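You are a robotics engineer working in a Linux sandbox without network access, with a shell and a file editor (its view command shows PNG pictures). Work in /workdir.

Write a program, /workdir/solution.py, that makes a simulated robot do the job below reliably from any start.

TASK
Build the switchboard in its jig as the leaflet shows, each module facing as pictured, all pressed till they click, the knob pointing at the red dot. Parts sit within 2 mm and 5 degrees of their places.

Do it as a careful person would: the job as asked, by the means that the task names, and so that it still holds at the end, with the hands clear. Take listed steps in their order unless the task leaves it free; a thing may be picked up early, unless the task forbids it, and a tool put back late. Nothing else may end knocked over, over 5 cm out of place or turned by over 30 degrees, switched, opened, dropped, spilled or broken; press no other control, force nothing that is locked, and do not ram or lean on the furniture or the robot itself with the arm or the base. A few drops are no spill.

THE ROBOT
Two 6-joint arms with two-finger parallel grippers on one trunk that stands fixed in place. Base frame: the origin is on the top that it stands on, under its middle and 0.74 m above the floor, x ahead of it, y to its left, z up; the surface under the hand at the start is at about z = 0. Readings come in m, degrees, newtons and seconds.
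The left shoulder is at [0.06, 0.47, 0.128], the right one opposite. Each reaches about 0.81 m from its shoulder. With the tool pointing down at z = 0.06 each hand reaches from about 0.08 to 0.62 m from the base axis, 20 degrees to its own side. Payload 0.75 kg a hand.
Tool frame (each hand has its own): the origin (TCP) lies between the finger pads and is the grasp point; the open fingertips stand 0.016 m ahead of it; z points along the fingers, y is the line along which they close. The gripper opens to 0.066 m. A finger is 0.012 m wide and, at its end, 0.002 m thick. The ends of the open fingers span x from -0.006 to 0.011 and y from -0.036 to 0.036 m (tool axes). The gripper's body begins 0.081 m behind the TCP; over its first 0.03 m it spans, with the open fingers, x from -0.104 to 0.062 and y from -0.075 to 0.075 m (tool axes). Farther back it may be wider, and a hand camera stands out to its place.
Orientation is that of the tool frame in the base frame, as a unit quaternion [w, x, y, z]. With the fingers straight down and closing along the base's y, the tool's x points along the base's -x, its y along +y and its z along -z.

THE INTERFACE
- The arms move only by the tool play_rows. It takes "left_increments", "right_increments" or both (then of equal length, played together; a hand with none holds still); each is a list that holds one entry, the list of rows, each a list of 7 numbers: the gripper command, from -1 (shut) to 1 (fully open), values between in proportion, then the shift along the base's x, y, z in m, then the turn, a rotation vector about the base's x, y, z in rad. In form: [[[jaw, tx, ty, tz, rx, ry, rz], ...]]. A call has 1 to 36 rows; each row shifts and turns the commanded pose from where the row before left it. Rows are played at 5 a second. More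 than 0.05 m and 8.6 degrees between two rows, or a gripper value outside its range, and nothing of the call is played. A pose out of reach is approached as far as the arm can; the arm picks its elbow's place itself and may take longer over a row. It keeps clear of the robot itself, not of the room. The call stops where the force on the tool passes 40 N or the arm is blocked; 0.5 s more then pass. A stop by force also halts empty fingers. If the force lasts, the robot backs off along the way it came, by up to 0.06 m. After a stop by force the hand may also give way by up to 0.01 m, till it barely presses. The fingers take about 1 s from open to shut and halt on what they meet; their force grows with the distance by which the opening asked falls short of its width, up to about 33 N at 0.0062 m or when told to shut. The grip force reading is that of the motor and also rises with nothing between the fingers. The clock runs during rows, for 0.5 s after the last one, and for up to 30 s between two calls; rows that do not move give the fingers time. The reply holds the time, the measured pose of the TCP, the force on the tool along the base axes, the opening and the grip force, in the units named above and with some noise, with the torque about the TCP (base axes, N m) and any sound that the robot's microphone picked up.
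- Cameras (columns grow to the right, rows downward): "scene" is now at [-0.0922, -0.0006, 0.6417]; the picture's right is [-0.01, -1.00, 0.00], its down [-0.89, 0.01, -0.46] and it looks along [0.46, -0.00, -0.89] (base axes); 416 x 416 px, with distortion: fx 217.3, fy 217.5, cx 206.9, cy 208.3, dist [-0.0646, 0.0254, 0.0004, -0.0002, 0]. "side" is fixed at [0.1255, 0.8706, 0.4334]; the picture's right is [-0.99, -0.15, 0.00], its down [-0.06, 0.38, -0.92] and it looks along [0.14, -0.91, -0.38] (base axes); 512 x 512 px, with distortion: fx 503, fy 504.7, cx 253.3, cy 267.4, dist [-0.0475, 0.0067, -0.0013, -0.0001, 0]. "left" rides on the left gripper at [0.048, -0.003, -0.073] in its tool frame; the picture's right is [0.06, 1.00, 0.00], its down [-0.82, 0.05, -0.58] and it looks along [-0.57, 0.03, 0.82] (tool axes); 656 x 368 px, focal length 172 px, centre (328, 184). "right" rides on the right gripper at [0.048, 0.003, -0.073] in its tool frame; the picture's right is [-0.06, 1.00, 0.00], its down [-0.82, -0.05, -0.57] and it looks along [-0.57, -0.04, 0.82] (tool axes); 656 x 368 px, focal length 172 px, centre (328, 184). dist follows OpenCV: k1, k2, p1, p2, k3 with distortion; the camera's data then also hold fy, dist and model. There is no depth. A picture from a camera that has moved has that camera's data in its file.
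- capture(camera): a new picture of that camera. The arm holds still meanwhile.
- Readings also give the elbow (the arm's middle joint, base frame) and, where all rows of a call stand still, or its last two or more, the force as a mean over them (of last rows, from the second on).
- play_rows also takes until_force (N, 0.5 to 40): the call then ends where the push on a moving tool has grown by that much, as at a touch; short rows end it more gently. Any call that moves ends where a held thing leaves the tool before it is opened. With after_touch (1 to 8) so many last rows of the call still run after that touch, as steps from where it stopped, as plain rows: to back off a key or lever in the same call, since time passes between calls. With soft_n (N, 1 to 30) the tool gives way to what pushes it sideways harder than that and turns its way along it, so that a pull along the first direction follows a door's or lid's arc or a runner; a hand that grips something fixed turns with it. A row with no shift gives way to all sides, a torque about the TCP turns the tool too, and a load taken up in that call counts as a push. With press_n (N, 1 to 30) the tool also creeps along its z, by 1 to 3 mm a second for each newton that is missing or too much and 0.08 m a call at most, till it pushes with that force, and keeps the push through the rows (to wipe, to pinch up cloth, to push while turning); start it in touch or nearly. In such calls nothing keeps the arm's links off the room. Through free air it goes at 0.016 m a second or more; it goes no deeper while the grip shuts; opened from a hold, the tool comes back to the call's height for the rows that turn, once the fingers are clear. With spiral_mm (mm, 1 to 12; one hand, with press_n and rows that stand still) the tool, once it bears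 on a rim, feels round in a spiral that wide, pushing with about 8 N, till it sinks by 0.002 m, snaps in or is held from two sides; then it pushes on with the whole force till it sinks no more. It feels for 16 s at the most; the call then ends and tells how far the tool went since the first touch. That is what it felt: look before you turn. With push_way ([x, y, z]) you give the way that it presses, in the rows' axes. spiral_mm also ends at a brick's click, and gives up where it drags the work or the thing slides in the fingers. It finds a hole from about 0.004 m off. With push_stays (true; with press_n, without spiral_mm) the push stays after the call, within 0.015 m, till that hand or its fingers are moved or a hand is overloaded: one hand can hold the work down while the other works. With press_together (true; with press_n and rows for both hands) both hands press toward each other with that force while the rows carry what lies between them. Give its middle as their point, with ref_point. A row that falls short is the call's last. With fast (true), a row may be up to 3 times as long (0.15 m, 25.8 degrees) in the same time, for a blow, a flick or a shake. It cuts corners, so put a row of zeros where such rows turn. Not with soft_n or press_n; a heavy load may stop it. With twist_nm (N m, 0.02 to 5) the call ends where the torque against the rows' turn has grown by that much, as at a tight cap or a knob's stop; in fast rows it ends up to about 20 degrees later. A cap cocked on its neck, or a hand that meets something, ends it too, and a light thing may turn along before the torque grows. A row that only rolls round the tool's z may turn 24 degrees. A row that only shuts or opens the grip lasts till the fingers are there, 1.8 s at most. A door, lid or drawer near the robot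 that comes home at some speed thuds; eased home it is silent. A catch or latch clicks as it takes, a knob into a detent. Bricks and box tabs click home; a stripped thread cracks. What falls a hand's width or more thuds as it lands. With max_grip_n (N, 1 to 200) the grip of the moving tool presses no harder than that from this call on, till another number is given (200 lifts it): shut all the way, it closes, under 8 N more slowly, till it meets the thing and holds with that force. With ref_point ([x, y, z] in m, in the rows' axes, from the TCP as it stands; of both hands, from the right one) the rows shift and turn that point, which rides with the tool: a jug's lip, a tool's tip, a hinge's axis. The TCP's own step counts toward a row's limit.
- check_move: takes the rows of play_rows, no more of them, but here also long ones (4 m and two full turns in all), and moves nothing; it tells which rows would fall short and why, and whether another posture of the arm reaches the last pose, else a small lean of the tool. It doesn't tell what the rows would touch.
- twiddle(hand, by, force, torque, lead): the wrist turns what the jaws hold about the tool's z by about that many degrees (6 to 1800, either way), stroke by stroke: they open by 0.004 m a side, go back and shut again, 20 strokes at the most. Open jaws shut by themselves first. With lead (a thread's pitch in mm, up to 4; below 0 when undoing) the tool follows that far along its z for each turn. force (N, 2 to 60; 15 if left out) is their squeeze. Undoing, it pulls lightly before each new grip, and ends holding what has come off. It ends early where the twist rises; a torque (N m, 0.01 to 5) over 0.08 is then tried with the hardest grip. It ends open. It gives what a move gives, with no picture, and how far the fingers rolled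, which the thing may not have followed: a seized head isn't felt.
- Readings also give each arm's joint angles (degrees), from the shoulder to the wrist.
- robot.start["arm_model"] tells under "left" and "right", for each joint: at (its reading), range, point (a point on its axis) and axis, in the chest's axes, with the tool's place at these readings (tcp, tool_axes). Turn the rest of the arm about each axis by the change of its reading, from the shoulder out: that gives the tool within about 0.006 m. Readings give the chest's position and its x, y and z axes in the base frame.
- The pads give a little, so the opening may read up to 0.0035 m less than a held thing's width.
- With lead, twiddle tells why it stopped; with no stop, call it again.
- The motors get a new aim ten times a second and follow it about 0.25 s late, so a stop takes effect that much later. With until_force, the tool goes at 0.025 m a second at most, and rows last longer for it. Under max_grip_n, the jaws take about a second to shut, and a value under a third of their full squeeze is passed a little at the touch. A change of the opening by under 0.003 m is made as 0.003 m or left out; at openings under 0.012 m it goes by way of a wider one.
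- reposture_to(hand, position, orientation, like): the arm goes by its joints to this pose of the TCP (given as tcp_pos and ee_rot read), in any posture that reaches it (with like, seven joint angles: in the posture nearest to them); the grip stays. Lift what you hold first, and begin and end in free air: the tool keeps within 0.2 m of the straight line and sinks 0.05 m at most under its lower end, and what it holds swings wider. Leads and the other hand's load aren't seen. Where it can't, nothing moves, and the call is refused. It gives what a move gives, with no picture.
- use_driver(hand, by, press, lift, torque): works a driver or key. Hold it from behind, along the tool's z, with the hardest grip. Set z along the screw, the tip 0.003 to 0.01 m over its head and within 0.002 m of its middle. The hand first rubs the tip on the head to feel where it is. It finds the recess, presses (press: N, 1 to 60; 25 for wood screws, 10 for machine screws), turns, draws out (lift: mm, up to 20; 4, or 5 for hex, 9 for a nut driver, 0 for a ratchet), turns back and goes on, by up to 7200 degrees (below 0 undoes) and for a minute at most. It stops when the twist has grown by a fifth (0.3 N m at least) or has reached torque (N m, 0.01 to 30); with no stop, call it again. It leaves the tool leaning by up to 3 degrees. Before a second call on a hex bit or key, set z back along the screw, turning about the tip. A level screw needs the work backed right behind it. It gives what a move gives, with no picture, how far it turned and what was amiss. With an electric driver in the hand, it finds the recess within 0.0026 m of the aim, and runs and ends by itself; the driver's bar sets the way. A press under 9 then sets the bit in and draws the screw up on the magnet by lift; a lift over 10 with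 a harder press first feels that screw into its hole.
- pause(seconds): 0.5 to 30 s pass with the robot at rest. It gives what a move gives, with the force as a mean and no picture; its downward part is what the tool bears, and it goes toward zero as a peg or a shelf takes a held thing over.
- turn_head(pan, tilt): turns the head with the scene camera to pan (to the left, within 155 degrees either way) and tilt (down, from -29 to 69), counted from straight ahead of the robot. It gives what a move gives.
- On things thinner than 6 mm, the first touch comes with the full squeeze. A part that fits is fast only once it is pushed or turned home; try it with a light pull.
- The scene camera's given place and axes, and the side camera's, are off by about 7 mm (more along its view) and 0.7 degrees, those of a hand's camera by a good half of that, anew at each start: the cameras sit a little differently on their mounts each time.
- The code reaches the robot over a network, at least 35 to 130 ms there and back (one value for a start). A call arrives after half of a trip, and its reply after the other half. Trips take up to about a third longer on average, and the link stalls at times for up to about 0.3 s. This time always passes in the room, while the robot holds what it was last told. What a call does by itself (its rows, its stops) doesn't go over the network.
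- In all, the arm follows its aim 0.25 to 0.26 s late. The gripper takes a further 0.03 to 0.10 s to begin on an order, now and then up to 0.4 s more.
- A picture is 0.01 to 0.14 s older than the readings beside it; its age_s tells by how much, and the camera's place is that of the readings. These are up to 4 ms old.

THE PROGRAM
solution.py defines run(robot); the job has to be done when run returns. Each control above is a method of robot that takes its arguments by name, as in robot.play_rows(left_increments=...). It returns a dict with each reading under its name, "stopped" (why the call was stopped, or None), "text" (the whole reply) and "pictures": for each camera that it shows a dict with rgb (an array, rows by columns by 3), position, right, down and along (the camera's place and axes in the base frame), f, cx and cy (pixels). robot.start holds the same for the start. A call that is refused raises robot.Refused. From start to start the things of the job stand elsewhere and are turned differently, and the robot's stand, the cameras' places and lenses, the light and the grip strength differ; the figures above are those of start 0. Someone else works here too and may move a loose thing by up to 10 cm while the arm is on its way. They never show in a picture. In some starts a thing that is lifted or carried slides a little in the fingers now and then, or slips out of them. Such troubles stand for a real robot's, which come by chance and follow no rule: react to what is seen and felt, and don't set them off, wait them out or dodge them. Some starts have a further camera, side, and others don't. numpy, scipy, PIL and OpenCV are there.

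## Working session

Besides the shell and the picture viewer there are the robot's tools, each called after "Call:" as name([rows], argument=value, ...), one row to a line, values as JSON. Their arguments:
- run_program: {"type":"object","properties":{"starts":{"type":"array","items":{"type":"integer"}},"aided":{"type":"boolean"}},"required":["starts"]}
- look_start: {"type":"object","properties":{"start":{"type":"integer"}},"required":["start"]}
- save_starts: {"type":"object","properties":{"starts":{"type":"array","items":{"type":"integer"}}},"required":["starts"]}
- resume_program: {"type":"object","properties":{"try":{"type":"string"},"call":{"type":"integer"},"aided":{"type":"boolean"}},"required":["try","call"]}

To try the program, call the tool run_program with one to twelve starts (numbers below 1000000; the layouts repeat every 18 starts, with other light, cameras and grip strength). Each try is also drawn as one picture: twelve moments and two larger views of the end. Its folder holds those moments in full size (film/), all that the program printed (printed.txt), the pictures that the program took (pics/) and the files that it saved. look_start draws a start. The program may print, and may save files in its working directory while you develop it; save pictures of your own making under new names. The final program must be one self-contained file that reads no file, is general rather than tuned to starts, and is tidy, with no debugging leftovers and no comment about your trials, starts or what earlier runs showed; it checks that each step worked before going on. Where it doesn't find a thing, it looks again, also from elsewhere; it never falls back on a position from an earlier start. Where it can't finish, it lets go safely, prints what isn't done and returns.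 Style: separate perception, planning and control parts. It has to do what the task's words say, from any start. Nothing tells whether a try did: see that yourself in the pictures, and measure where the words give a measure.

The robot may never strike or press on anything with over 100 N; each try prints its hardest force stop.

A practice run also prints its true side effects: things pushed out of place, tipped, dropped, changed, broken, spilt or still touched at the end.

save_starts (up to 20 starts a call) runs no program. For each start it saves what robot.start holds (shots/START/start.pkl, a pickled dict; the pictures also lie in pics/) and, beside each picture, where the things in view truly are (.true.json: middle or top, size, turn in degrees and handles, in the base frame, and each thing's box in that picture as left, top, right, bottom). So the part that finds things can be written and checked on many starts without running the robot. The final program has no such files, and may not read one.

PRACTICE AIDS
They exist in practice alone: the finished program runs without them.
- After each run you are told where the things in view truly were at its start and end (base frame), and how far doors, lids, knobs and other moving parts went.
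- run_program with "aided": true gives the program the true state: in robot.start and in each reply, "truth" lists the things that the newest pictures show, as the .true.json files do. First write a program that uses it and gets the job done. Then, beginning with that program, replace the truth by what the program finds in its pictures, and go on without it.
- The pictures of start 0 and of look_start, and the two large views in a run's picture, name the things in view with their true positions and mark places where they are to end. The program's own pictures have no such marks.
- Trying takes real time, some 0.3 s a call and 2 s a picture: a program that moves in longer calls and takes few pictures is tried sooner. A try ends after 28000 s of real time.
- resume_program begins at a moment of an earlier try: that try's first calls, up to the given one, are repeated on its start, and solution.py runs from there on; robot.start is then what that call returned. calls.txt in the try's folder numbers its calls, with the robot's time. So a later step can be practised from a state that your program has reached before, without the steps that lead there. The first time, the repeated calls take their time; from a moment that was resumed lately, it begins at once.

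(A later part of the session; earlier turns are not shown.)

```bash
cd /workdir && cat src/f_chain* src/g1_planning*
```

```text
# ======================================================================================
# Kinematics: the arms as drawn, and as the hand cameras show them to be
# ======================================================================================

def spin(axis, angles):
    """Rotation matrices about the x, y or z axis (0, 1, 2) for an array of angles."""
    angles = np.asarray(angles, float)
    i, j = (axis + 1) % 3, (axis + 2) % 3
    matrices = np.zeros(angles.shape + (3, 3))
    matrices[..., axis, axis] = 1
    matrices[..., i, i] = matrices[..., j, j] = np.cos(angles)
    matrices[..., j, i], matrices[..., i, j] = np.sin(angles), -np.sin(angles)
    return matrices


class Chain:
    """One arm. Its joints: heading, shoulder, elbow, forearm roll, wrist pitch and wrist roll."""

    def __init__(self, start, side):
        model = start["arm_model"][side]
        points = np.array(model["point"] + [model["tcp"]]) + start["chest position"]
        self.shoulder = points[1]
        self.upper, self.fore, self.hand = (length(points[j] - points[i]) for i, j in ((1, 3), (3, 5), (5, 7)))

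    def links(self, joints):
        """The upper arm and the forearm as vectors, and the tool's rotation, for arrays of joints."""
        q = np.moveaxis(joints, -1, 0)
        upper = spin(2, q[0]) @ spin(1, q[1])
        fore = upper @ spin(1, q[2])
        tool = fore @ spin(0, q[3]) @ spin(1, q[4]) @ spin(0, q[5]) @ spin(1, np.pi / 2)
        return self.upper * upper[..., 0], self.fore * fore[..., 0], tool

    def forward(self, joints):
        upper, fore, tool = self.links(joints)
        return pose(self.shoulder + upper + fore + self.hand * tool[..., 2], tool)

    def solve(self, frames):
        """The joints for tool poses, elbow up; a pose out of reach gives a straight elbow."""
        wrist = frames[..., :3, 3] - self.hand * frames[..., :3, 2] - self.shoulder
        heading = np.arctan2(wrist[..., 1], wrist[..., 0])
        out, up = np.hypot(wrist[..., 0], wrist[..., 1]), wrist[..., 2]
        cosine = (out ** 2 + up ** 2 - self.upper ** 2 - self.fore ** 2) / (2 * self.upper * self.fore)
        elbow = np.arccos(np.clip(cosine, -1, 1))
        shoulder = -np.arctan2(up, out) - np.arctan2(self.fore * np.sin(elbow), self.upper + self.fore * np.cos(elbow))
        rest = spin(1, -shoulder - elbow) @ spin(2, -heading) @ frames[..., :3, :3] @ spin(1, -np.pi / 2)
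        return np.stack([heading, shoulder, elbow, np.arctan2(rest[..., 1, 0], -rest[..., 2, 0]),
                         np.arccos(np.clip(rest[..., 0, 0], -1, 1)),
                         np.arctan2(rest[..., 0, 1], rest[..., 0, 2])], axis=-1)

    def loads(self, joints):
        """The torque of the arm's weight about each joint, as a share of the most it can be."""
        q = np.moveaxis(joints, -1, 0)
        slope = q[1] + q[2]
        hand = np.cos(slope) * np.cos(q[4]) - np.sin(slope) * np.sin(q[4]) * np.cos(q[3])
        elbow = 0.85 * np.cos(slope) + 0.15 * hand
        pitch = np.cos(slope) * np.cos(q[4]) * np.cos(q[3]) - np.sin(slope) * np.sin(q[4])
        roll = -np.cos(slope) * np.sin(q[4]) * np.sin(q[3])
        return np.stack([0 * slope, 0.58 * np.cos(q[1]) + 0.42 * elbow, elbow, roll, pitch, 0 * slope], axis=-1)


class ArmModel:
    """Turns an arm's readings into the true pose of its tool, learning from what its camera sees."""

    DOUBT = np.r_[np.full(6, 3 * DEG), np.full(4, 2 * DEG), np.full(6, 8 * MM), np.full(2, 0.5 * DEG)]

    def __init__(self, chain):
        self.chain = chain
        self.errors = np.zeros(len(self.DOUBT))
        self.sightings = []

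    def _parts(self, errors):
        """Zero errors of the joints, their bending under load, the base's and the tool's offset."""
        return errors[:6], np.r_[0, errors[6:10], 0], errors[10:13], pose(errors[13:16], turn([*errors[16:], 0]))

    def tool(self, joints, errors=None):
        zero, bending, base, tip = self._parts(self.errors if errors is None else errors)
        return pose(base) @ self.chain.forward(joints + zero + bending * self.chain.loads(joints)) @ tip

    def joints(self, tools):
        zero, bending, base, tip = self._parts(self.errors)
        joints = self.chain.solve(pose(-base) @ tools @ inverse(tip)) - zero
        return joints - bending * self.chain.loads(joints - bending * self.chain.loads(joints))

    def learn(self, joints, in_tool, expected, doubt):
        """Takes in that a thing seen at in_tool should stand at expected, within a covariance."""
        self.sightings.append((joints, in_tool, expected, np.linalg.inv(np.linalg.cholesky(doubt))))
        joints, in_tool, expected, whitening = (np.array(column) for column in zip(*self.sightings))

        def misfit(errors):
            return np.einsum("nij,nj->ni", whitening, difference(self.tool(joints, errors) @ in_tool, expected))

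        for _ in range(3):
            now = misfit(self.errors)
            trust = np.repeat(1 / (1 + np.sum(now ** 2, axis=1) / 25), 6)
            slopes = np.array([(misfit(self.errors + 1e-3 * step) - now).ravel() / 1e-3
                               for step in np.diag(self.DOUBT)])
            pull = (slopes * trust) @ now.ravel() + self.errors / self.DOUBT
            self.errors -= self.DOUBT * np.linalg.solve((slopes * trust) @ slopes.T + np.eye(len(pull)), pull)
# ======================================================================================
# Planning: the room to move in
# ======================================================================================

LOWEST_JOINTS = np.array([-170, -175, 23, -110, 20, -167]) * DEG
HIGHEST_JOINTS = np.array([170, -13, 158, 110, 119, 167]) * DEG
EASY_REACH, AMPLE_ROOM = 0.585, 40 * MM
DOWN = np.diag([-1.0, 1.0, -1.0])
PINCH = pose((FINGER_MIDDLE * MM, 0, FINGER_TIP * MM))


def hand_balls(opening):
    """Balls (x, y, z, radius) in the tool frame round the fingers, and round the rest of the hand."""
    half = opening / 2 / MM
    finger = [(0.5, 1, 14, 3), (6.5, 1, 14, 3), (-1, 3, 8, 5), (6.5, 3, 8, 5), (-3, 5.5, 0, 7), (7, 5.5, 0, 7),
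              (-5, 9, -12, 10), (7, 9, -12, 10), (0, 12, -26, 18)]
    fingers = [(x, side * (half + y), z, radius) for x, y, z, radius in finger for side in (1, -1)]
    body = [(0, side * (half + 18), -50, 25) for side in (1, -1)] + [(0, y, -92, 30) for y in (-55, -20, 20, 55)]
    body += [(46, 0, -84, 26), (-50, 0, -102, 28), (-85, 0, -102, 30), (0, 0, -140, 48), (0, 0, -195, 48)]
    return np.array(fingers) * MM, np.array(body) * MM


def part_balls(shape, frame):
    """Balls that fill a part's box closely enough that no other part fits between them."""
    axes = [np.linspace(-half, half, 2 + int(half / (15 * MM))) for half in shape.half]
    points = np.stack(np.meshgrid(*axes), axis=-1).reshape(-1, 3) + shape.centre
    return np.c_[carry(frame, points), np.full(len(points), 6 * MM)]


def place_balls(frames, balls):
    return balls[:, :3] @ np.swapaxes(frames[:, :3, :3], 1, 2) + frames[:, None, :3, 3]


def gap(centres, radii, prisms):
    """For each row of balls, its least distance from the prisms, up to ample room."""
    gaps = np.full(centres.shape[:2], AMPLE_ROOM)
    radii = np.broadcast_to(radii, gaps.shape)
    for prism in prisms:
        low, high = prism.corners.min(0) - AMPLE_ROOM, prism.corners.max(0) + AMPLE_ROOM
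        near = centres[..., 2] - radii < high[2]
        for axis in (0, 1):
            near &= (centres[..., axis] - radii < high[axis]) & (centres[..., axis] + radii > low[axis])
        gaps[near] = np.minimum(gaps[near], prism.distance(centres[near]) - radii[near])
    return gaps.min(axis=1)


def strain(joints):
    """The cost of coming near the ends of the joints' ranges; infinite beyond them."""
    margin = np.minimum(joints - LOWEST_JOINTS, HIGHEST_JOINTS - joints)
    return np.where(margin.min(axis=-1) > 0, np.exp(-np.abs(margin) / (8 * DEG)).sum(axis=-1), np.inf)


def row_path(model, corners):
    """Joints, a row apart, through some corners: rounded, and gentle at both ends."""
    fine = np.vstack([np.linspace(a, b, 12, endpoint=False) for a, b in zip(corners, corners[1:])] + [corners[-1]])
    tools = model.tool(fine)
    steps = difference(tools[1:], tools[:-1])
    rows = np.maximum(np.linalg.norm(steps[:, :3], axis=1) / (38 * MM), np.linalg.norm(steps[:, 3:], axis=1) / (7.5 * DEG))
    clock = np.r_[0, np.cumsum(rows)]
    ticks = np.linspace(0, clock[-1], int(clock[-1]) + 2)
    path = np.stack([np.interp(ticks, clock, joint) for joint in fine.T], axis=1)
    path = np.vstack([path[:1], path, path[-1:], path[-1:]])
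    return (path[:-2] + path[1:-1] + path[2:]) / 3


class Room:
    """The room that an arm has among prisms; only its fingers and load may come near the touchable ones."""

    def __init__(self, arm, prisms, touchable=()):
        self.arm, self.prisms, self.touchable = arm, list(prisms), list(touchable)

    def raised(self, tools, rise):
        """Tool poses lifted by so much, and drawn in where they would leave the arm's reach."""
        chain = self.arm.chain
        tools = shifted(tools, np.multiply.outer(rise, Z))
        wrist = tools[..., :3, 3] - chain.hand * tools[..., :3, 2] - chain.shoulder
        level = wrist * (1, 1, 0)
        excess = np.linalg.norm(level, axis=-1) - np.sqrt(np.maximum(EASY_REACH ** 2 - wrist[..., 2] ** 2, 0))
        return shifted(tools, -np.clip(excess, 0, rise)[..., None] * unit(level))

    def clearance(self, joints, opening, load=None):
        """For an array of joints, how far the hand, its load and the forearm stay from everything."""
        chain, tools = self.arm.chain, self.arm.model.tool(joints)
        fingers, body = hand_balls(opening)
        fingers = fingers if load is None else np.vstack([fingers, load])
        upper, fore, _ = chain.links(joints)
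        forearm = chain.shoulder + upper[:, None] + np.linspace(0.2, 0.8, 4)[:, None] * fore[:, None]
        hand = place_balls(tools, body)
        share = np.clip(np.einsum("nbi,ni->nb", hand - chain.shoulder, upper) / chain.upper ** 2, 0, 1)
        from_upper_arm = np.linalg.norm(hand - chain.shoulder - share[..., None] * upper[:, None], axis=2) - 35 * MM
        return np.min([gap(place_balls(tools, fingers), fingers[:, 3], self.prisms),
                       gap(hand, body[:, 3], self.prisms + self.touchable), gap(forearm, 45 * MM, self.prisms),
                       (np.minimum(hand[..., 2], from_upper_arm) - body[:, 3]).min(axis=1)], axis=0)

    def cost(self, tools, opening, margin=0.0):
        """How awkward and how cramped each of an array of tool poses is; infinite if impossible."""
        joints = self.arm.model.joints(tools)
        cost = strain(joints)
        possible = np.isfinite(cost)
        if possible.any():
            room = self.clearance(joints[possible], opening) - margin
            cost[possible] += np.where(room > 0, 2 * np.exp(-np.abs(room) / (7 * MM)), np.inf)
        return cost

    def route(self, goal, opening, load=None):
        """The joints, row by row, of a short and clear way to a tool pose; None if there is none."""
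        model, ends = self.arm.model, np.array([self.arm.tool, goal])
        first, last = self.arm.joints, model.joints(goal)
        least_room = min(2 * MM, self.clearance(np.array([first, last]), opening, load).min() - 2 * MM)
        best, best_cost = None, np.inf
        for height in (0.0, 0.085, 0.12, 0.16, 0.22, 0.3):
            lifted = self.raised(ends, np.maximum(height - ends[:, 2, 3], 0))
            high = model.joints(lifted)
            middle = model.tool(high.mean(axis=0))
            inward = lifted[:, :3, 3].mean(axis=0) - middle[:3, 3]
            outward = unit((middle[:3, 3] - self.arm.chain.shoulder) * (1, 1, 0))
            for detour in (0 * inward, inward, inward - 0.08 * outward, 0.08 * outward):
                corners = np.array([first, high[0], model.joints(shifted(middle, detour)), high[1], last])
                if np.any(np.abs(corners - np.clip(corners, LOWEST_JOINTS, HIGHEST_JOINTS)) > 4 * DEG):
                    continue
                path = row_path(model, corners)
                between = np.vstack([path, (path[1:] + path[:-1]) / 2])
                tools = model.tool(between)
                low = np.vstack([hand_balls(opening)[0]] + ([] if load is None else [load]))
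                over_table = (place_balls(tools, low)[..., 2] - low[:, 3]).min(axis=1)
                room = np.minimum(self.clearance(between, opening, load), over_table)
                cost = len(path) + 12 * np.sum(np.exp(-np.minimum(room, AMPLE_ROOM) / (7 * MM)))
                if room.min() > least_room and cost < best_cost:
                    best, best_cost = path, cost
            if best is not None and best_cost < 1.3 * len(best):
                break
        return best


def look_pose(rooms, place):
    """The arm and tool pose from which a place on the table is best seen; None if it cannot be."""
    best, best_cost = None, np.inf
    for room in rooms:
        arm = room.arm
        sideways = np.cross(unit((place - arm.chain.shoulder) * (1, 1, 0)), Z)
        tools, extra = [], []
        for distance in (0.07, 0.1, 0.14):
            for lean in (0, -15, 15, 30):
                rotations = turn(sideways * lean * DEG) @ spin(2, np.arange(0, 360, 30) * DEG) @ DOWN
                tools.extend(pose(place, rotations) @ pose((-0.025, 0, -distance)))
                extra.extend([12 * distance + abs(lean) / 50] * len(rotations))
        tools = np.array(tools)
        travel = np.abs(arm.model.joints(tools) - arm.joints).max(axis=1)
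        cost = room.cost(tools, FULL_OPENING, 5 * MM) + extra + 0.15 * travel + 0.4 * arm.parked
        if cost.min() < best_cost:
            best, best_cost = (arm, tools[cost.argmin()]), cost.min()
    return best


def calibration_poses(room, jig):
    """Tool poses, as unlike each other as may be, from which an arm's camera sees the jig."""
    heading = spin(2, np.arctan2(*(jig[:3, 3] - room.arm.chain.shoulder)[1::-1]))
    poses = []
    for out, aside, height, yaw, roll, pitch in (
            (-0.05, 0, 0.15, 0, 0, 0), (-0.08, 0, 0.13, 0, 0, -25), (-0.06, 0.04, 0.13, 0, -25, 0),
            (-0.03, 0.03, 0.11, 80, 0, 0), (-0.06, -0.04, 0.13, -30, 25, 0), (-0.04, -0.03, 0.12, -80, 0, 0),
            (-0.01, 0, 0.10, -150, 0, -10)):
        rotation = heading @ turn(np.array([roll, pitch, 0]) * DEG) @ spin(2, yaw * DEG) @ DOWN
        options = np.array([pose(jig[:3, 3] + heading @ (out - back, aside, height + up), rotation)
                            for back, up in ((0, 0), (0.03, 0), (0.06, 0), (0.03, 0.04), (0.1, 0.02))])
        poses.extend(options[room.cost(options, FULL_OPENING, 20 * MM) < 1.5][:1])
    return poses


# ======================================================================================
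# Planning: how to hold each part, and the moves that take it to its seat
# ======================================================================================

STANDOFF, LIFT, CARRYING_HEIGHT = 60 * MM, 40 * MM, 85 * MM
REGRASP_COST = 1.2


class Grasp:
    """A tool pose in a part's frame, and the turns of the part in its seat for which it will do."""

    def __init__(self, tool, width, opening, seat_turns):
        self.tool, self.width, self.opening, self.seat_turns = tool, width, opening, seat_turns


def pinches(point, closing, leans, width, opening, seat_turns=()):
    """Grasps with the fingertips by a point (mm), closing along y as turned by closing, leaning about that line."""
    grasps = []
    for lean in leans:
        for flip in (0, np.pi):
            rotation = closing @ spin(1, lean * DEG) @ spin(2, flip) @ DOWN
            tool = pose(np.multiply(point, MM) + 1.5 * MM * rotation[:, 2], rotation) @ inverse(PINCH)
            grasps.append(Grasp(tool, width * MM, opening * MM, seat_turns if abs(lean) <= 15 else ()))
    return grasps


@cache
def grasps_for(kind):
    along_x, along_y, along_z = spin(2, np.pi / 2), np.eye(3), spin(0, np.pi / 2)
    slight = (0, 15, -15)
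    steep = tuple(side * lean for lean in (31, 38, 46, 53, 60, 88, 128, 140) for side in (1, -1)) + (180,)
    if kind == "grid":
        return pinches((-PITCH / 2, 0, 4.0), along_x, slight, PITCH + DIVIDER, 44, (0,))
    if kind == "plate":
        rail = (PLATE_SIZE[1] - PLATE_WINDOW[1]) / 2
        return [grasp for x, seat_turn in ((8, 0), (-8, np.pi)) for y in span(PLATE_SIZE[1] - rail)
                for grasp in pinches((x, y, 6.0), along_y, slight, rail, 40, (seat_turn,))]
    if kind == "knob":
        return ([grasp for yaw in np.arange(0, 180, 30) * DEG
                 for grasp in pinches((0, 0, 5.5), spin(2, yaw), slight, KNOB_WIDTH, 45, (0,))]
                + pinches((0, 0, KNOB_HEIGHT / 2), along_y, steep, KNOB_WIDTH, 45))
    width, seat_turns = NARROW if kind in NARROW_KINDS else WIDE, (0, np.pi) if kind == "pilot" else (0,)
    grasps = (pinches((0, 0, 22.5), along_y, slight + steep, MODULE_LENGTH, 58, seat_turns)
              + pinches((0, 0, 22.5), along_x, slight + steep, width, width + 13))
    return grasps + (pinches((0, 0, 16.2), along_z, (65, 90, 115, -65, -90, -115), 32.4, 48) if width == NARROW else [])


def grasp_as_held(kind, tool):
    """The grasp for a tool pose seen in a part's frame; it will not do for seating if far from all planned ones."""
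    grasps = grasps_for(kind)
    slips = [difference(tool @ PINCH, grasp.tool @ PINCH) / np.repeat([5 * MM, 16 * DEG], 3) for grasp in grasps]
    nearest = int(np.argmin(np.linalg.norm(slips, axis=1)))
    planned = grasps[nearest]
    return Grasp(tool, planned.width, planned.opening, planned.seat_turns if length(slips[nearest]) < 1.2 else ())


class MovePlanner:
    """Finds the cheapest chain of moves from where a part is to its seat, by way of free places."""

    def __init__(self, bench, part, seat):
        self.bench, self.part, self.seat = bench, part, seat
        self.rooms = [bench.room(arm, part) for arm in bench.arms]
        self.choices = [(room, grasp) for room in self.rooms for grasp in grasps_for(part.kind)]

    def first_grasp(self):
        """The arm and the grasp to pick the part up with, or None."""
        rooms = {room: self.bench.room(room.arm, self.part, at_board=self.bench.on_board(self.part)) for room in self.rooms}
        picking = np.array([self._handling(rooms[room], grasp, self.part.frame[None])[0] for room, grasp in self.choices])
        for choice, _ in self._search(picking):
            return choice[0].arm, choice[1]
        return None

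    def destination(self, arm, grasp):
        """Where an arm should take the part that it holds so: the seat, a resting pose, or None."""
        self.choices.append((self.bench.room(arm, self.part), grasp))
        picking = np.r_[np.full(len(self.choices) - 1, np.inf), 0]
        found = [target for _, target in self._search(picking)]
        self.choices.pop()
        return found[0] if found else None

    def resting_pose(self, arm, grasp):
        """Any pose in which an arm can put down the part that it holds so, or None."""
        frames, detours = self._stops(RESTS, 60)
        cost = self._handling(self.bench.room(arm, self.part), grasp, frames) + detours
        return frames[cost.argmin()] if np.isfinite(cost).any() else None

    def _search(self, picking):
        """The best first choice and its target, in a list that is empty if there is none."""
        seating, seats = zip(*(self._seating(room.arm, grasp) for room, grasp in self.choices))
        best, best_cost = [], np.inf
        stages = (((), 0, REGRASP_COST + 0.3), (("upright",), 45, 2 * REGRASP_COST + 1.0),
                  (("upright", "left side", "right side"), 70, np.inf))
        for rests, count, good_enough in stages:
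            to_go, targets = np.array(seating), list(seats)
            if rests:
                frames, detours = self._stops(rests if self.part.shape.radius < 0.05 else rests[:1], count)
                useful = np.isfinite(np.minimum(picking, seating)) | (len(rests) > 1)
                handling = np.array([self._handling(*choice, frames) if wanted else np.full(len(frames), np.inf)
                                     for choice, wanted in zip(self.choices, useful)])
                for _ in range(3 if len(frames) else 0):
                    by_stop = handling + detours + REGRASP_COST + (handling + to_go[:, None]).min(axis=0)
                    for index in np.flatnonzero(by_stop.min(axis=1) < to_go):
                        to_go[index], targets[index] = by_stop[index].min(), frames[by_stop[index].argmin()]
            index = np.argmin(picking + to_go)
            if picking[index] + to_go[index] < best_cost:
                best, best_cost = [(self.choices[index], targets[index])], picking[index] + to_go[index]
            if best_cost < good_enough:
                break
        return best

    def _stops(self, rests, count):
        """Resting poses at the free places that are least out of the way, and the cost of each detour."""
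        places, prisms = self.bench.places, self.rooms[0].prisms
        free = gap(places[:, None] + 0.02 * Z, min(self.part.shape.half[:2]) + 30 * MM, prisms) > 0
        detours = (np.linalg.norm(places - self.seat[:3, 3], axis=1)
                   + 0.5 * np.linalg.norm(places - self.part.frame[:3, 3], axis=1))
        yaws = np.arange(0, 360, 30) * DEG
        chosen = np.flatnonzero(free)[np.argsort(detours[free])[:count]]
        frames = np.array([resting(self.part.kind, rest, places[index], yaws) for index in chosen for rest in rests])
        frames, balls = frames.reshape(-1, 4, 4), part_balls(self.part.shape, np.eye(4))
        clear = gap(place_balls(frames, balls), balls[:, 3], prisms) > 15 * MM
        return frames[clear], np.repeat(detours[chosen], len(rests) * len(yaws))[clear]

    @staticmethod
    def _handling(room, grasp, frames):
        """The cost of picking up or putting down a part at each of these poses."""
        tools = frames @ grasp.tool
        cost = np.where(tools[:, 2, 2] < -np.cos(62 * DEG), 0.25 * (1 + tools[:, 2, 2]), np.inf)
        for share, poses in ((0.6, tools), (0.2, tools @ pose(-STANDOFF * Z)), (0.2, room.raised(tools, LIFT))):
            possible = np.isfinite(cost)
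            if possible.any():
                cost[possible] += share * room.cost(poses[possible], grasp.opening)
        return cost

    def _seating(self, arm, grasp):
        """The cost of seating the part with a grasp, and the part's pose in its seat."""
        options = [(np.inf, None)]
        for seat_turn in grasp.seat_turns:
            room, seat = self.bench.room(arm, self.part, at_board=True), self.seat @ flat_pose(0, 0, 0, seat_turn)
            tool = seat @ grasp.tool
            tools = np.array([tool, shifted(tool, 28 * MM * Z), room.raised(tool, CARRYING_HEIGHT - seat[2, 3])])
            options.append((room.cost(tools, grasp.opening).mean() + 2.3 * length(tool[:2, 2]), seat))
        return min(options, key=lambda option: option[0])


# ======================================================================================
# Planning: the order of the job, and how each part is led into its seat
# ======================================================================================

GRID_TOP = RAIL_TOP + GRID_SIZE[2]
MODULE_SEAT = GRID_TOP - 18.0
STEPS = [("grid", 0.0, RAIL_TOP), ("pilot", -3.5 * PITCH, MODULE_SEAT), ("rocker", -2.5 * PITCH, MODULE_SEAT),
         ("rocker", -1.5 * PITCH, MODULE_SEAT), ("rocker", -0.5 * PITCH, MODULE_SEAT),
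         ("regulator", PITCH, MODULE_SEAT), ("outlet", 3 * PITCH, MODULE_SEAT), ("plate", 0.0, GRID_TOP),
         ("knob", PITCH, MODULE_SEAT + MODULE_HEIGHT + 0.5)]


class Entry:
    """A way into a seat, one corner first: that corner dips in well clear, slides home and guides the rest.

    Each key gives, in mm, how far the corner is clear in x and in y and how deep under the rim it is,
    and what share of the rise the opposite edges still have in x and in y.
    """

    def __init__(self, size, rim, rise, keys, is_window=False):
        self.size, self.rim, self.rise, self.keys = np.array(size), rim, np.array(rise), np.array(keys, float)
        self.is_window = is_window

    def _pose(self, key, corner):
        slope = key[3:] * self.rise / self.size * corner
        rotation, low = turn([-slope[1], slope[0], 0]), np.r_[self.size / 2 * corner, 0]
        clear = key[:2] * corner * (1 if self.is_window else -1)
        return pose((low + np.r_[clear, self.rim - key[2]] - rotation @ low) * MM, rotation)

    def poses(self, corner):
        """The part's poses in its seat's frame, from above the rim until it is well in."""
        keys = [self.keys[0]]
        for start, end in zip(self.keys, self.keys[1:]):
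            change = np.abs(end - start) * np.r_[1, 1, 0.7, self.rise]
            keys.extend(np.linspace(start, end, int(change.max() / 1.1) + 2)[1:])
        return np.array([self._pose(key, np.array(corner)) for key in keys])


MODULE_KEYS = [(-1, 1.5, -14, 1, 1), (-0.5, 1.5, -9, 1, 1), (1, 1.5, -3, 1, 1), (1, 1.5, 2.5, 1, 1), (-2.7, -2.7, 2.5, 1, 1),
               (-2.7, -2.7, 7, 0.4, 0.4), (-1.5, -1.5, 8.5, 0, 0), (0, 0, 11, 0, 0)]
FRAME_KEYS = [(1.5, 1.8, -11, 1, 1), (1.5, 1.8, 4, 1, 1), (-2.7, 1.8, 4, 1, 1), (-2.7, 1.8, 4.5, 0, 1),
              (-1, -2.7, 4.5, 0, 1), (-0.5, -1.5, 5.5, 0, 0), (0, 0, 6, 0, 0)]
ENTRIES = {
    "grid": Entry(GRID_SIZE[:2], STOP_TOP - RAIL_TOP, (7, 8), FRAME_KEYS),
    "plate": Entry(PLATE_WINDOW, MODULE_SEAT + MODULE_HEIGHT - GRID_TOP, (7, 7), FRAME_KEYS, is_window=True),
    "knob": Entry((5.6, 5.6), SHAFT_TOP - MODULE_HEIGHT - 0.5, (0, 0), [(0, 0, -9, 0, 0), (0, 0, 5, 0, 0)], is_window=True),
    **dict.fromkeys(NARROW_KINDS, Entry((NARROW - 3, 41.3), GRID_TOP - MODULE_SEAT, (3.5, 5), MODULE_KEYS)),
    **dict.fromkeys(WIDE_KINDS, Entry((WIDE - 3, 41.3), GRID_TOP - MODULE_SEAT, (5, 5), MODULE_KEYS)),
}
```

```bash
cd /workdir && cat src/g2_bench* src/h_arm*; cat tmp/rec.py tmp/dev.py tmp/ov.py
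```

```text
# ======================================================================================
# Planning: what is known of the bench
# ======================================================================================

class Speck:
    """A place where a thing of one of some kinds may lie."""

    def __init__(self, place, kinds, score):
        self.middle, self.kinds, self.score = place * (1, 1, 0), kinds, score

    @property
    def hull(self):
        return disc(self.middle[:2] / MM, 70, (0, 38), "white", 8)


class Bench:
    """The fixtures, the jig with what is fitted in it, the loose parts, and the specks not yet looked at."""

    def __init__(self, arms):
        self.arms = arms
        self.fixtures = [disc((0, 0), 116, (0, 55), "dark", 8), beam((0, 0, 0.03), (-0.25, 0, 0.55), 70)]
        for arm in arms:
            x, y = arm.chain.shoulder[:2] / MM
            self.fixtures += [disc((x, y), 230, (0, 25), "dark", 8), disc((x, y), 145, (0, 85), "dark", 8),
                              disc((x, y), 115, (0, 165), "dark", 8), box((x - 220, x), (y - 75, y + 75), (0, 65), "dark")]
        self.jig, self.board_shape, self.board_prisms = None, SHAPES["jig"], []
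        self.places = np.zeros((0, 3))
        self.loose, self.fitted, self.specks = [], [], []

    def set_jig(self, jig, leaflet):
        """Takes the jig with its y axis towards the leaflet, which is the way the board is read."""
        away = carry(inverse(jig.frame), leaflet[:3, 3])[1] < 0
        self.jig = Part("jig", jig.frame @ flat_pose(0, 0, 0, np.pi * away))
        width = span(LEAFLET_SIZE[0] + 20)
        self.fixtures.append(Prism(rectangle(width, (-5, 200)), rectangle(width, (140, 170)), (0, 275), "white", frame=leaflet))
        self.board_prisms = [box(span(JIG_SIZE[0]), span(JIG_SIZE[1]), (0, JIG_SIZE[2]), "wood", frame=self.jig.frame),
                             box(span(232), span(96), (0, STOP_TOP), "wood", frame=self.jig.frame)]

    def add_fitted(self, part, seat):
        self.loose.remove(part)
        self.fitted.append(Part(part.kind, seat))
        self.board_prisms.append(self.fitted[-1].hull)
        to_jig = inverse(self.jig.frame)
        self.board_shape = Shape([prism.placed(to_jig @ each.frame) for each in self.fitted for prism in each.shape.prisms], 3.0)

    def forget(self, part):
        """Gives up a part's pose, keeping its place as the first to look at."""
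        if part in self.loose:
            self.loose.remove(part)
            self.specks.append(Speck(part.middle, MODULE_KINDS if part.kind in MODULE_KINDS else (part.kind,), 2.0))

    def missing(self):
        """The kinds of which not all parts are accounted for."""
        known = [part.kind for part in self.loose + self.fitted]
        wanted = [step[0] for step in STEPS]
        return {kind for kind in wanted if known.count(kind) < wanted.count(kind)}

    def on_board(self, part):
        return self.jig.hull.distance(part.middle * (1, 1, 0) + 0.01 * Z) < 0

    def solids(self, without=None):
        """Shapes and poses of the known things, as a camera would see them."""
        return [part.solid for part in [self.jig] + self.fitted + self.loose if part is not without]

    def cover(self):
        """Prisms round everything known."""
        return (self.fixtures + self.board_prisms + [part.hull for part in self.loose]
                + [prism for arm in self.arms if arm.parked for prism in arm.prisms()])

    def room(self, arm, without=None, at_board=False):
        things = [part for part in self.loose if part is not without] + [speck for speck in self.specks if speck.score > 0.3]
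        prisms = (self.fixtures + [thing.hull for thing in things]
                  + [prism for other in self.arms if other is not arm and other.parked for prism in other.prisms()])
        return Room(arm, prisms, self.board_prisms) if at_board else Room(arm, prisms + self.board_prisms)
# ======================================================================================
# Control: moving an arm whose joints are soft and have friction
# ======================================================================================

MOST_ROWS, LONGEST_ROW, WIDEST_ROW = 36, 48 * MM, 8.4 * DEG


class Mishap(Exception):
    """Something went otherwise than planned; the step can be tried again."""


class Unfinished(Exception):
    """The job cannot go on."""


class Arm:
    """Aims each motor beyond its goal by the joint's sag and play, and corrects by the readings."""

    SAG = np.array([0, -1.75, -0.62, -0.35, -0.25, 0]) * DEG
    PLAY = np.array([0.13, 0.62, 0.30, 0.15, 0.17, 0.15]) * DEG
    PLAY_UNDER_LOAD = np.array([0, 0.68, 0, 0, 0, 0]) * DEG

    def __init__(self, robot, side):
        self.robot, self.side = robot, side
        self.chain = Chain(robot.start, side)
        self.model = ArmModel(self.chain)
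        self.jaw, self.parked, self.clicks = FULL_OPENING, False, 0
        self.part, self.grasp = None, None
        self._read(robot.start)
        drawn = robot.start["arm_model"][side]
        axes = Rotation.from_matrix(np.transpose(drawn["tool_axes"])).as_matrix()
        self.stated_mount = inverse(pose(robot.start[side + "_tcp_pos"], axes)) @ View(robot.start["pictures"][side]).frame
        self.mount = self.stated_mount
        self.slack, self.bias = np.zeros(6), np.zeros(6)
        self.aim = self.joints + self._lead(self.joints, self.slack)

    @property
    def tool(self):
        """The true pose of the tool."""
        return self.model.tool(self.joints)

    @property
    def has_hold(self):
        """Whether the fingers are still kept apart by the part that they took."""
        return self.part is not None and self.opening > self.grasp.width - 7 * MM

    def prisms(self):
        """The arm as it stands, for the other arm to avoid."""
        upper, fore, _ = self.chain.links(self.joints)
        elbow = self.chain.shoulder + upper
        return [beam(self.chain.shoulder, elbow, 75), beam(elbow, elbow + fore, 75),
                box((-104, 66), span(160), (-240, FINGER_TIP), "finger", frame=self.tool)]

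    def _read(self, reply):
        w, x, y, z = reply[self.side + "_ee_rot"]
        self.joints = self.chain.solve(pose(reply[self.side + "_tcp_pos"], Rotation.from_quat([x, y, z, w]).as_matrix()))
        self.opening = reply[self.side + "_grip_width"]
        self.force = np.array(reply.get(self.side + "_mean force", reply[self.side + "_force"]))

    def _play(self, joints):
        return self.PLAY + self.PLAY_UNDER_LOAD * np.abs(self.chain.loads(joints))

    def _lead(self, joints, slack):
        """How far the motors must aim beyond the joints, with the slack (-1 to 1) taken up."""
        return self.SAG * self.chain.loads(joints) + slack * self._play(joints) + self.bias

    def _feel_slack(self):
        self.slack = np.clip((self.aim - self.joints - self._lead(self.joints, 0)) / self._play(self.joints), -1, 1)

    def _send(self, aims, rest, **options):
        """Plays the rows that take the motors through these aims. A stop is a mishap."""
        frames = [self.chain.forward(self.aim)]
        for frame in self.chain.forward(np.reshape(aims, (-1, 6))):
            frames.extend(straight_path(frames[-1], frame, LONGEST_ROW, WIDEST_ROW))
        frames = np.array(frames + frames[-1:] * rest)
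        jaw = 2 * self.jaw / FULL_OPENING - 1
        rows = [[jaw, *step] for step in difference(frames[1:], frames[:-1]).tolist()]
        for first in range(0, len(rows), MOST_ROWS):
            reply = self.robot.play_rows(**{self.side + "_increments": [rows[first:first + MOST_ROWS]]}, **options)
            self._read(reply)
            self.clicks += any(sound in str(reply.get("heard")) for sound in ("snap", "click"))
            if reply["stopped"]:
                self.aim = self.joints + self._lead(self.joints, 0)
                self._feel_slack()
                raise Mishap(reply["stopped"])
        self.aim = self.chain.solve(frames[-1])

    def follow_joints(self, path, rest=0, free=True, **options):
        """Takes the joints along a path, a row for each entry; free says that nothing is in the way."""
        aims, previous, slack = [], self.joints, self.slack
        for joints in path:
            step = joints - previous
            slack = slack + np.minimum(np.abs(step) / (0.4 * self.PLAY), 1) * (np.sign(step) - slack)
            aims.append(joints + self._lead(joints, slack))
            previous = joints
        self._send(aims, rest, **options)
        if free:
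            self.slack = slack
            self.bias = self.bias + self.aim - self.joints - self._lead(self.joints, slack)
        else:
            self._feel_slack()

    def follow(self, path, **options):
        self.follow_joints(self.model.joints(np.array(path)), **options)

    def go(self, target, stride=25 * MM, **options):
        self.follow(straight_path(self.tool, target, stride), **options)

    def set_jaw(self, opening, rest=1, **options):
        self.jaw = float(np.clip(opening, 0, FULL_OPENING))
        self._send([], rest, **options)
        self._feel_slack()

    def capture(self):
        picture = self.robot.capture(camera=self.side)["pictures"][self.side]
        self.joints = self.chain.solve(View(picture).frame @ inverse(self.stated_mount))
        self._feel_slack()
        return picture

    def view(self, picture):
        view = View(picture, self.tool @ self.mount)
        hide_fingers(view, self.tool, self.opening)
        return view

    def look(self):
        return self.view(self.capture())
import pickle, time
class Recorder:
    def __init__(s, robot, replay=None, upto=0):
        s.robot = robot; s.Refused = robot.Refused; s.t0 = time.time(); s.old = []
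        if replay:
            L = [e for e in pickle.load(open(f'/workdir/runs/{replay}/log.pkl', 'rb')) if e[0] != 'note']
            s.start = s.unpack(L[0][2]); s.old = L[1:upto + 1]
        else: s.start = robot.start
        s.log = [('start', {}, s.pack(s.start), 0)]
    def pack(s, r):
        r = dict(r)
        if r.get('pictures'):
            r['pictures'] = {k: {**p, 'rgb': cv2.imencode('.png', np.asarray(p['rgb']))[1].tobytes()} for k, p in r['pictures'].items()}
        return r
    def unpack(s, r):
        r = dict(r)
        if r.get('pictures'): r['pictures'] = {k: {**p, 'rgb': cv2.imdecode(np.frombuffer(p['rgb'], np.uint8), 1)} for k, p in r['pictures'].items()}
        return r
    def note(s, *a): s.log.append(('note', {}, a, time.time() - s.t0))
    def __getattr__(s, name):
        def call(**kw):
            if s.old:
                e = s.old.pop(0); assert e[0] == name, ('replay differs', len(s.log), e[0], name); s.log.append(e)
                if isinstance(e[2], str): raise s.Refused(e[2])
                return s.unpack(e[2])
            try:
                r = getattr(s.robot, name)(**kw)
            except s.Refused as e:
                s.log.append((name, kw, str(e), time.time() - s.t0)); raise
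            s.log.append((name, kw, s.pack(r), time.time() - s.t0)); return r
        return call
    def save(s): pickle.dump(s.log, open('log.pkl', 'wb'))
import traceback, os
REPLAY = globals().get('REPLAY')
_dbg = {'R': None, 'f': None, 'clock': 0}
def mmdeg(d): return np.r_[d[:3]*1000, np.degrees(d[3:])].round(1)
def dbg(*a):
    R = _dbg['R']; n = sum(e[0] != 'note' for e in R.log) - 1
    c = [e[2].get('clock', 0) for e in R.log[-12:] if isinstance(e[2], dict)]
    print(f'#{n} {c[-1] if c else 0:.0f}s', *a, file=_dbg['f'], flush=True)
def _wrap(owner, name, before=None, after=None):
    old = owner[name] if isinstance(owner, dict) else getattr(owner, name)
    static = not isinstance(owner, dict) and isinstance(owner.__dict__[name], staticmethod)
    def new(*a, **k):
        if before: before(*a, **k)
        r = old(*a, **k)
        if after: after(r, *a, **k)
        return r
    if isinstance(owner, dict): owner[name] = new
    else: setattr(owner, name, staticmethod(new) if static else new)
def _fr(f): return f'({f[0,3]:.3f},{f[1,3]:.3f},{f[2,3]:.3f}) {rest_of(f)} y{np.degrees(yaw_of(f)):.0f}'
def _shot(view, tag, things): _dbg['R'].note('fit', view.frame, tag, things)
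def _after_refit(r, view, part, *a, **k):
    dbg('   refit', part.kind, '->', None if r is None else f'{r.kind} {r.score:.2f} {mmdeg(difference(r.frame, part.frame))}')
    _shot(view, 'refit' if r else 'FAIL', [((r or part).kind, (r or part).frame)])
def _after_rec(r, view, kinds, place, *a, **k):
    dbg('   recognise', place[:2].round(3), '->', None if r is None else f'{r.kind} {r.score:.0f} {_fr(r.frame)}')
    _shot(view, 'rec', [(r.kind, r.frame)] if r else [])
_wrap(globals(), 'refit', after=_after_refit)
_wrap(globals(), 'recognise', after=_after_rec)
_wrap(globals(), 'find_mount', after=lambda r, *a: dbg('mount', round(r[1], 2), mmdeg(difference(r[0], a[1]))))
_wrap(globals(), 'find_jig_closely', after=lambda r, v, g, **k: (dbg('  jig', round(r.agreement, 2), mmdeg(difference(r.frame, g))), _shot(v, 'jig', [('jig', r.frame)])))
_wrap(Scout, 'find_jig', after=lambda r, s: dbg('jig', _fr(s.bench.jig.frame), [(p.kind, _fr(p.frame)) for p in s.bench.loose]))
_wrap(Scout, '_take_in', after=lambda r, s, v: dbg('specks', [(k.kinds[0][:2], *k.middle[:2].round(2).tolist(), round(k.score, 2)) for k in s.bench.specks if k.score > .1]))
_wrap(Scout, '_examine', before=lambda s, v, k: dbg('examine', k.kinds[0], k.middle[:2].round(3), round(k.score, 2)))
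_wrap(Scout, 'sight', after=lambda r, s, arm, part, board: dbg('   sight board', mmdeg(difference(r, board)), 'part in board', mmdeg(difference(inverse(r) @ part.frame, np.eye(4)))))
_wrap(Fitter, 'pick', before=lambda s, arm, part, g: dbg('PICK', arm.side, part.kind, _fr(part.frame), f'lean {np.degrees(np.arccos(min(1, -(part.frame @ g.tool)[2, 2]))):.0f} w{g.width * 1000:.0f}'))
_wrap(Fitter, 'put_down', before=lambda s, arm, f: dbg('PUT', arm.side, arm.part.kind, _fr(f)))
_wrap(Fitter, 'seat', before=lambda s, arm, f: dbg('SEAT', arm.side, arm.part.kind), after=lambda r, *a: dbg('SEATED'))
_wrap(Fitter, '_press', before=lambda *a: dbg(' press'))
_wrap(Fitter, '_push', after=lambda r, arm, home, *a: dbg('  pushed', mmdeg(difference(arm.tool, home)), arm.force, 'clicks', arm.clicks))
_wrap(Fitter, '_let_go', before=lambda arm, o: dbg('  let go', _fr(arm.tool @ inverse(arm.grasp.tool)), arm.force))
_wrap(Arm, 'set_jaw', after=lambda r, arm, o, **k: dbg(f'  jaw {o * 1000:.0f} -> {arm.opening * 1000:.1f}'))
_wrap(Job, '_recover', before=lambda s: dbg('!!! MISHAP', traceback.format_exc().strip().splitlines()[-1], [l.split()[-1] for l in traceback.format_exc().splitlines() if l.startswith('  File') and not l.endswith('new')]))
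_plain_run = run
def run(robot):
    np.set_printoptions(suppress=True, linewidth=200, precision=3)
    R = _dbg['R'] = Recorder(robot, *(REPLAY or ())); _dbg['f'] = open(globals().get('DBG', 'dbg.txt'), 'w')
    try: _plain_run(R)
    except BaseException: dbg(traceback.format_exc()); raise
    finally:
        dbg('END', f'cpu {time.process_time():.0f}s')
        if 'DBG' not in globals(): R.save()
# ov.py run first last [cols] : overlays of the fits noted for pictures in a range of calls
import sys; sys.path.insert(0,'/workdir/tmp')
from dv import *
run=sys.argv[1]; sel=sys.argv[2]; cols=int(sys.argv[3]) if len(sys.argv)>3 else 3; half=int(sys.argv[4]) if len(sys.argv)>4 else 110
want=set()
for w in sel.split(','):
    a,_,b=w.partition('-'); want|=set(range(int(a),int(b or a)+1))
n=-1; shots={}
for e in load(run):
    if e[0]!='note':
        n+=1
        if e[0]=='capture' and n in want: shots[n]=[e,None,[],'']
    elif e[2][0]=='fit' and n in shots: shots[n][1]=e[2][1]; shots[n][2]+=e[2][3]; shots[n][3]+=e[2][2]+' '
ims=[]
for n,(e,fr,things,tag) in shots.items():
    pic=list(unpack(e[2])['pictures'].values())[0]; v=View(pic,fr); sc=1500/cols/(2*half*1.3)
    im=np.ascontiguousarray(draw(v,[(SHAPES[k],f) for k,f in things],sc))
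    c=v.project(carry(things[0][1],SHAPES[things[0][0]].centre)) if things else np.array(v.hidden.shape[::-1])/2
    H,W=v.hidden.shape; hw=min(int(half*1.3),W//2); hh=min(half,H//2); c=np.clip(c,(hw,hh),(W-hw,H-hh))
    im=im[int((c[1]-hh)*sc):int((c[1]+hh)*sc),int((c[0]-hw)*sc):int((c[0]+hw)*sc)].copy()
    cv2.putText(im,f'{n} {tag} {[k for k,_ in things]}',(4,16),0,.55,(0,255,255),1); ims.append(im)
sheet(ims,cols)
```

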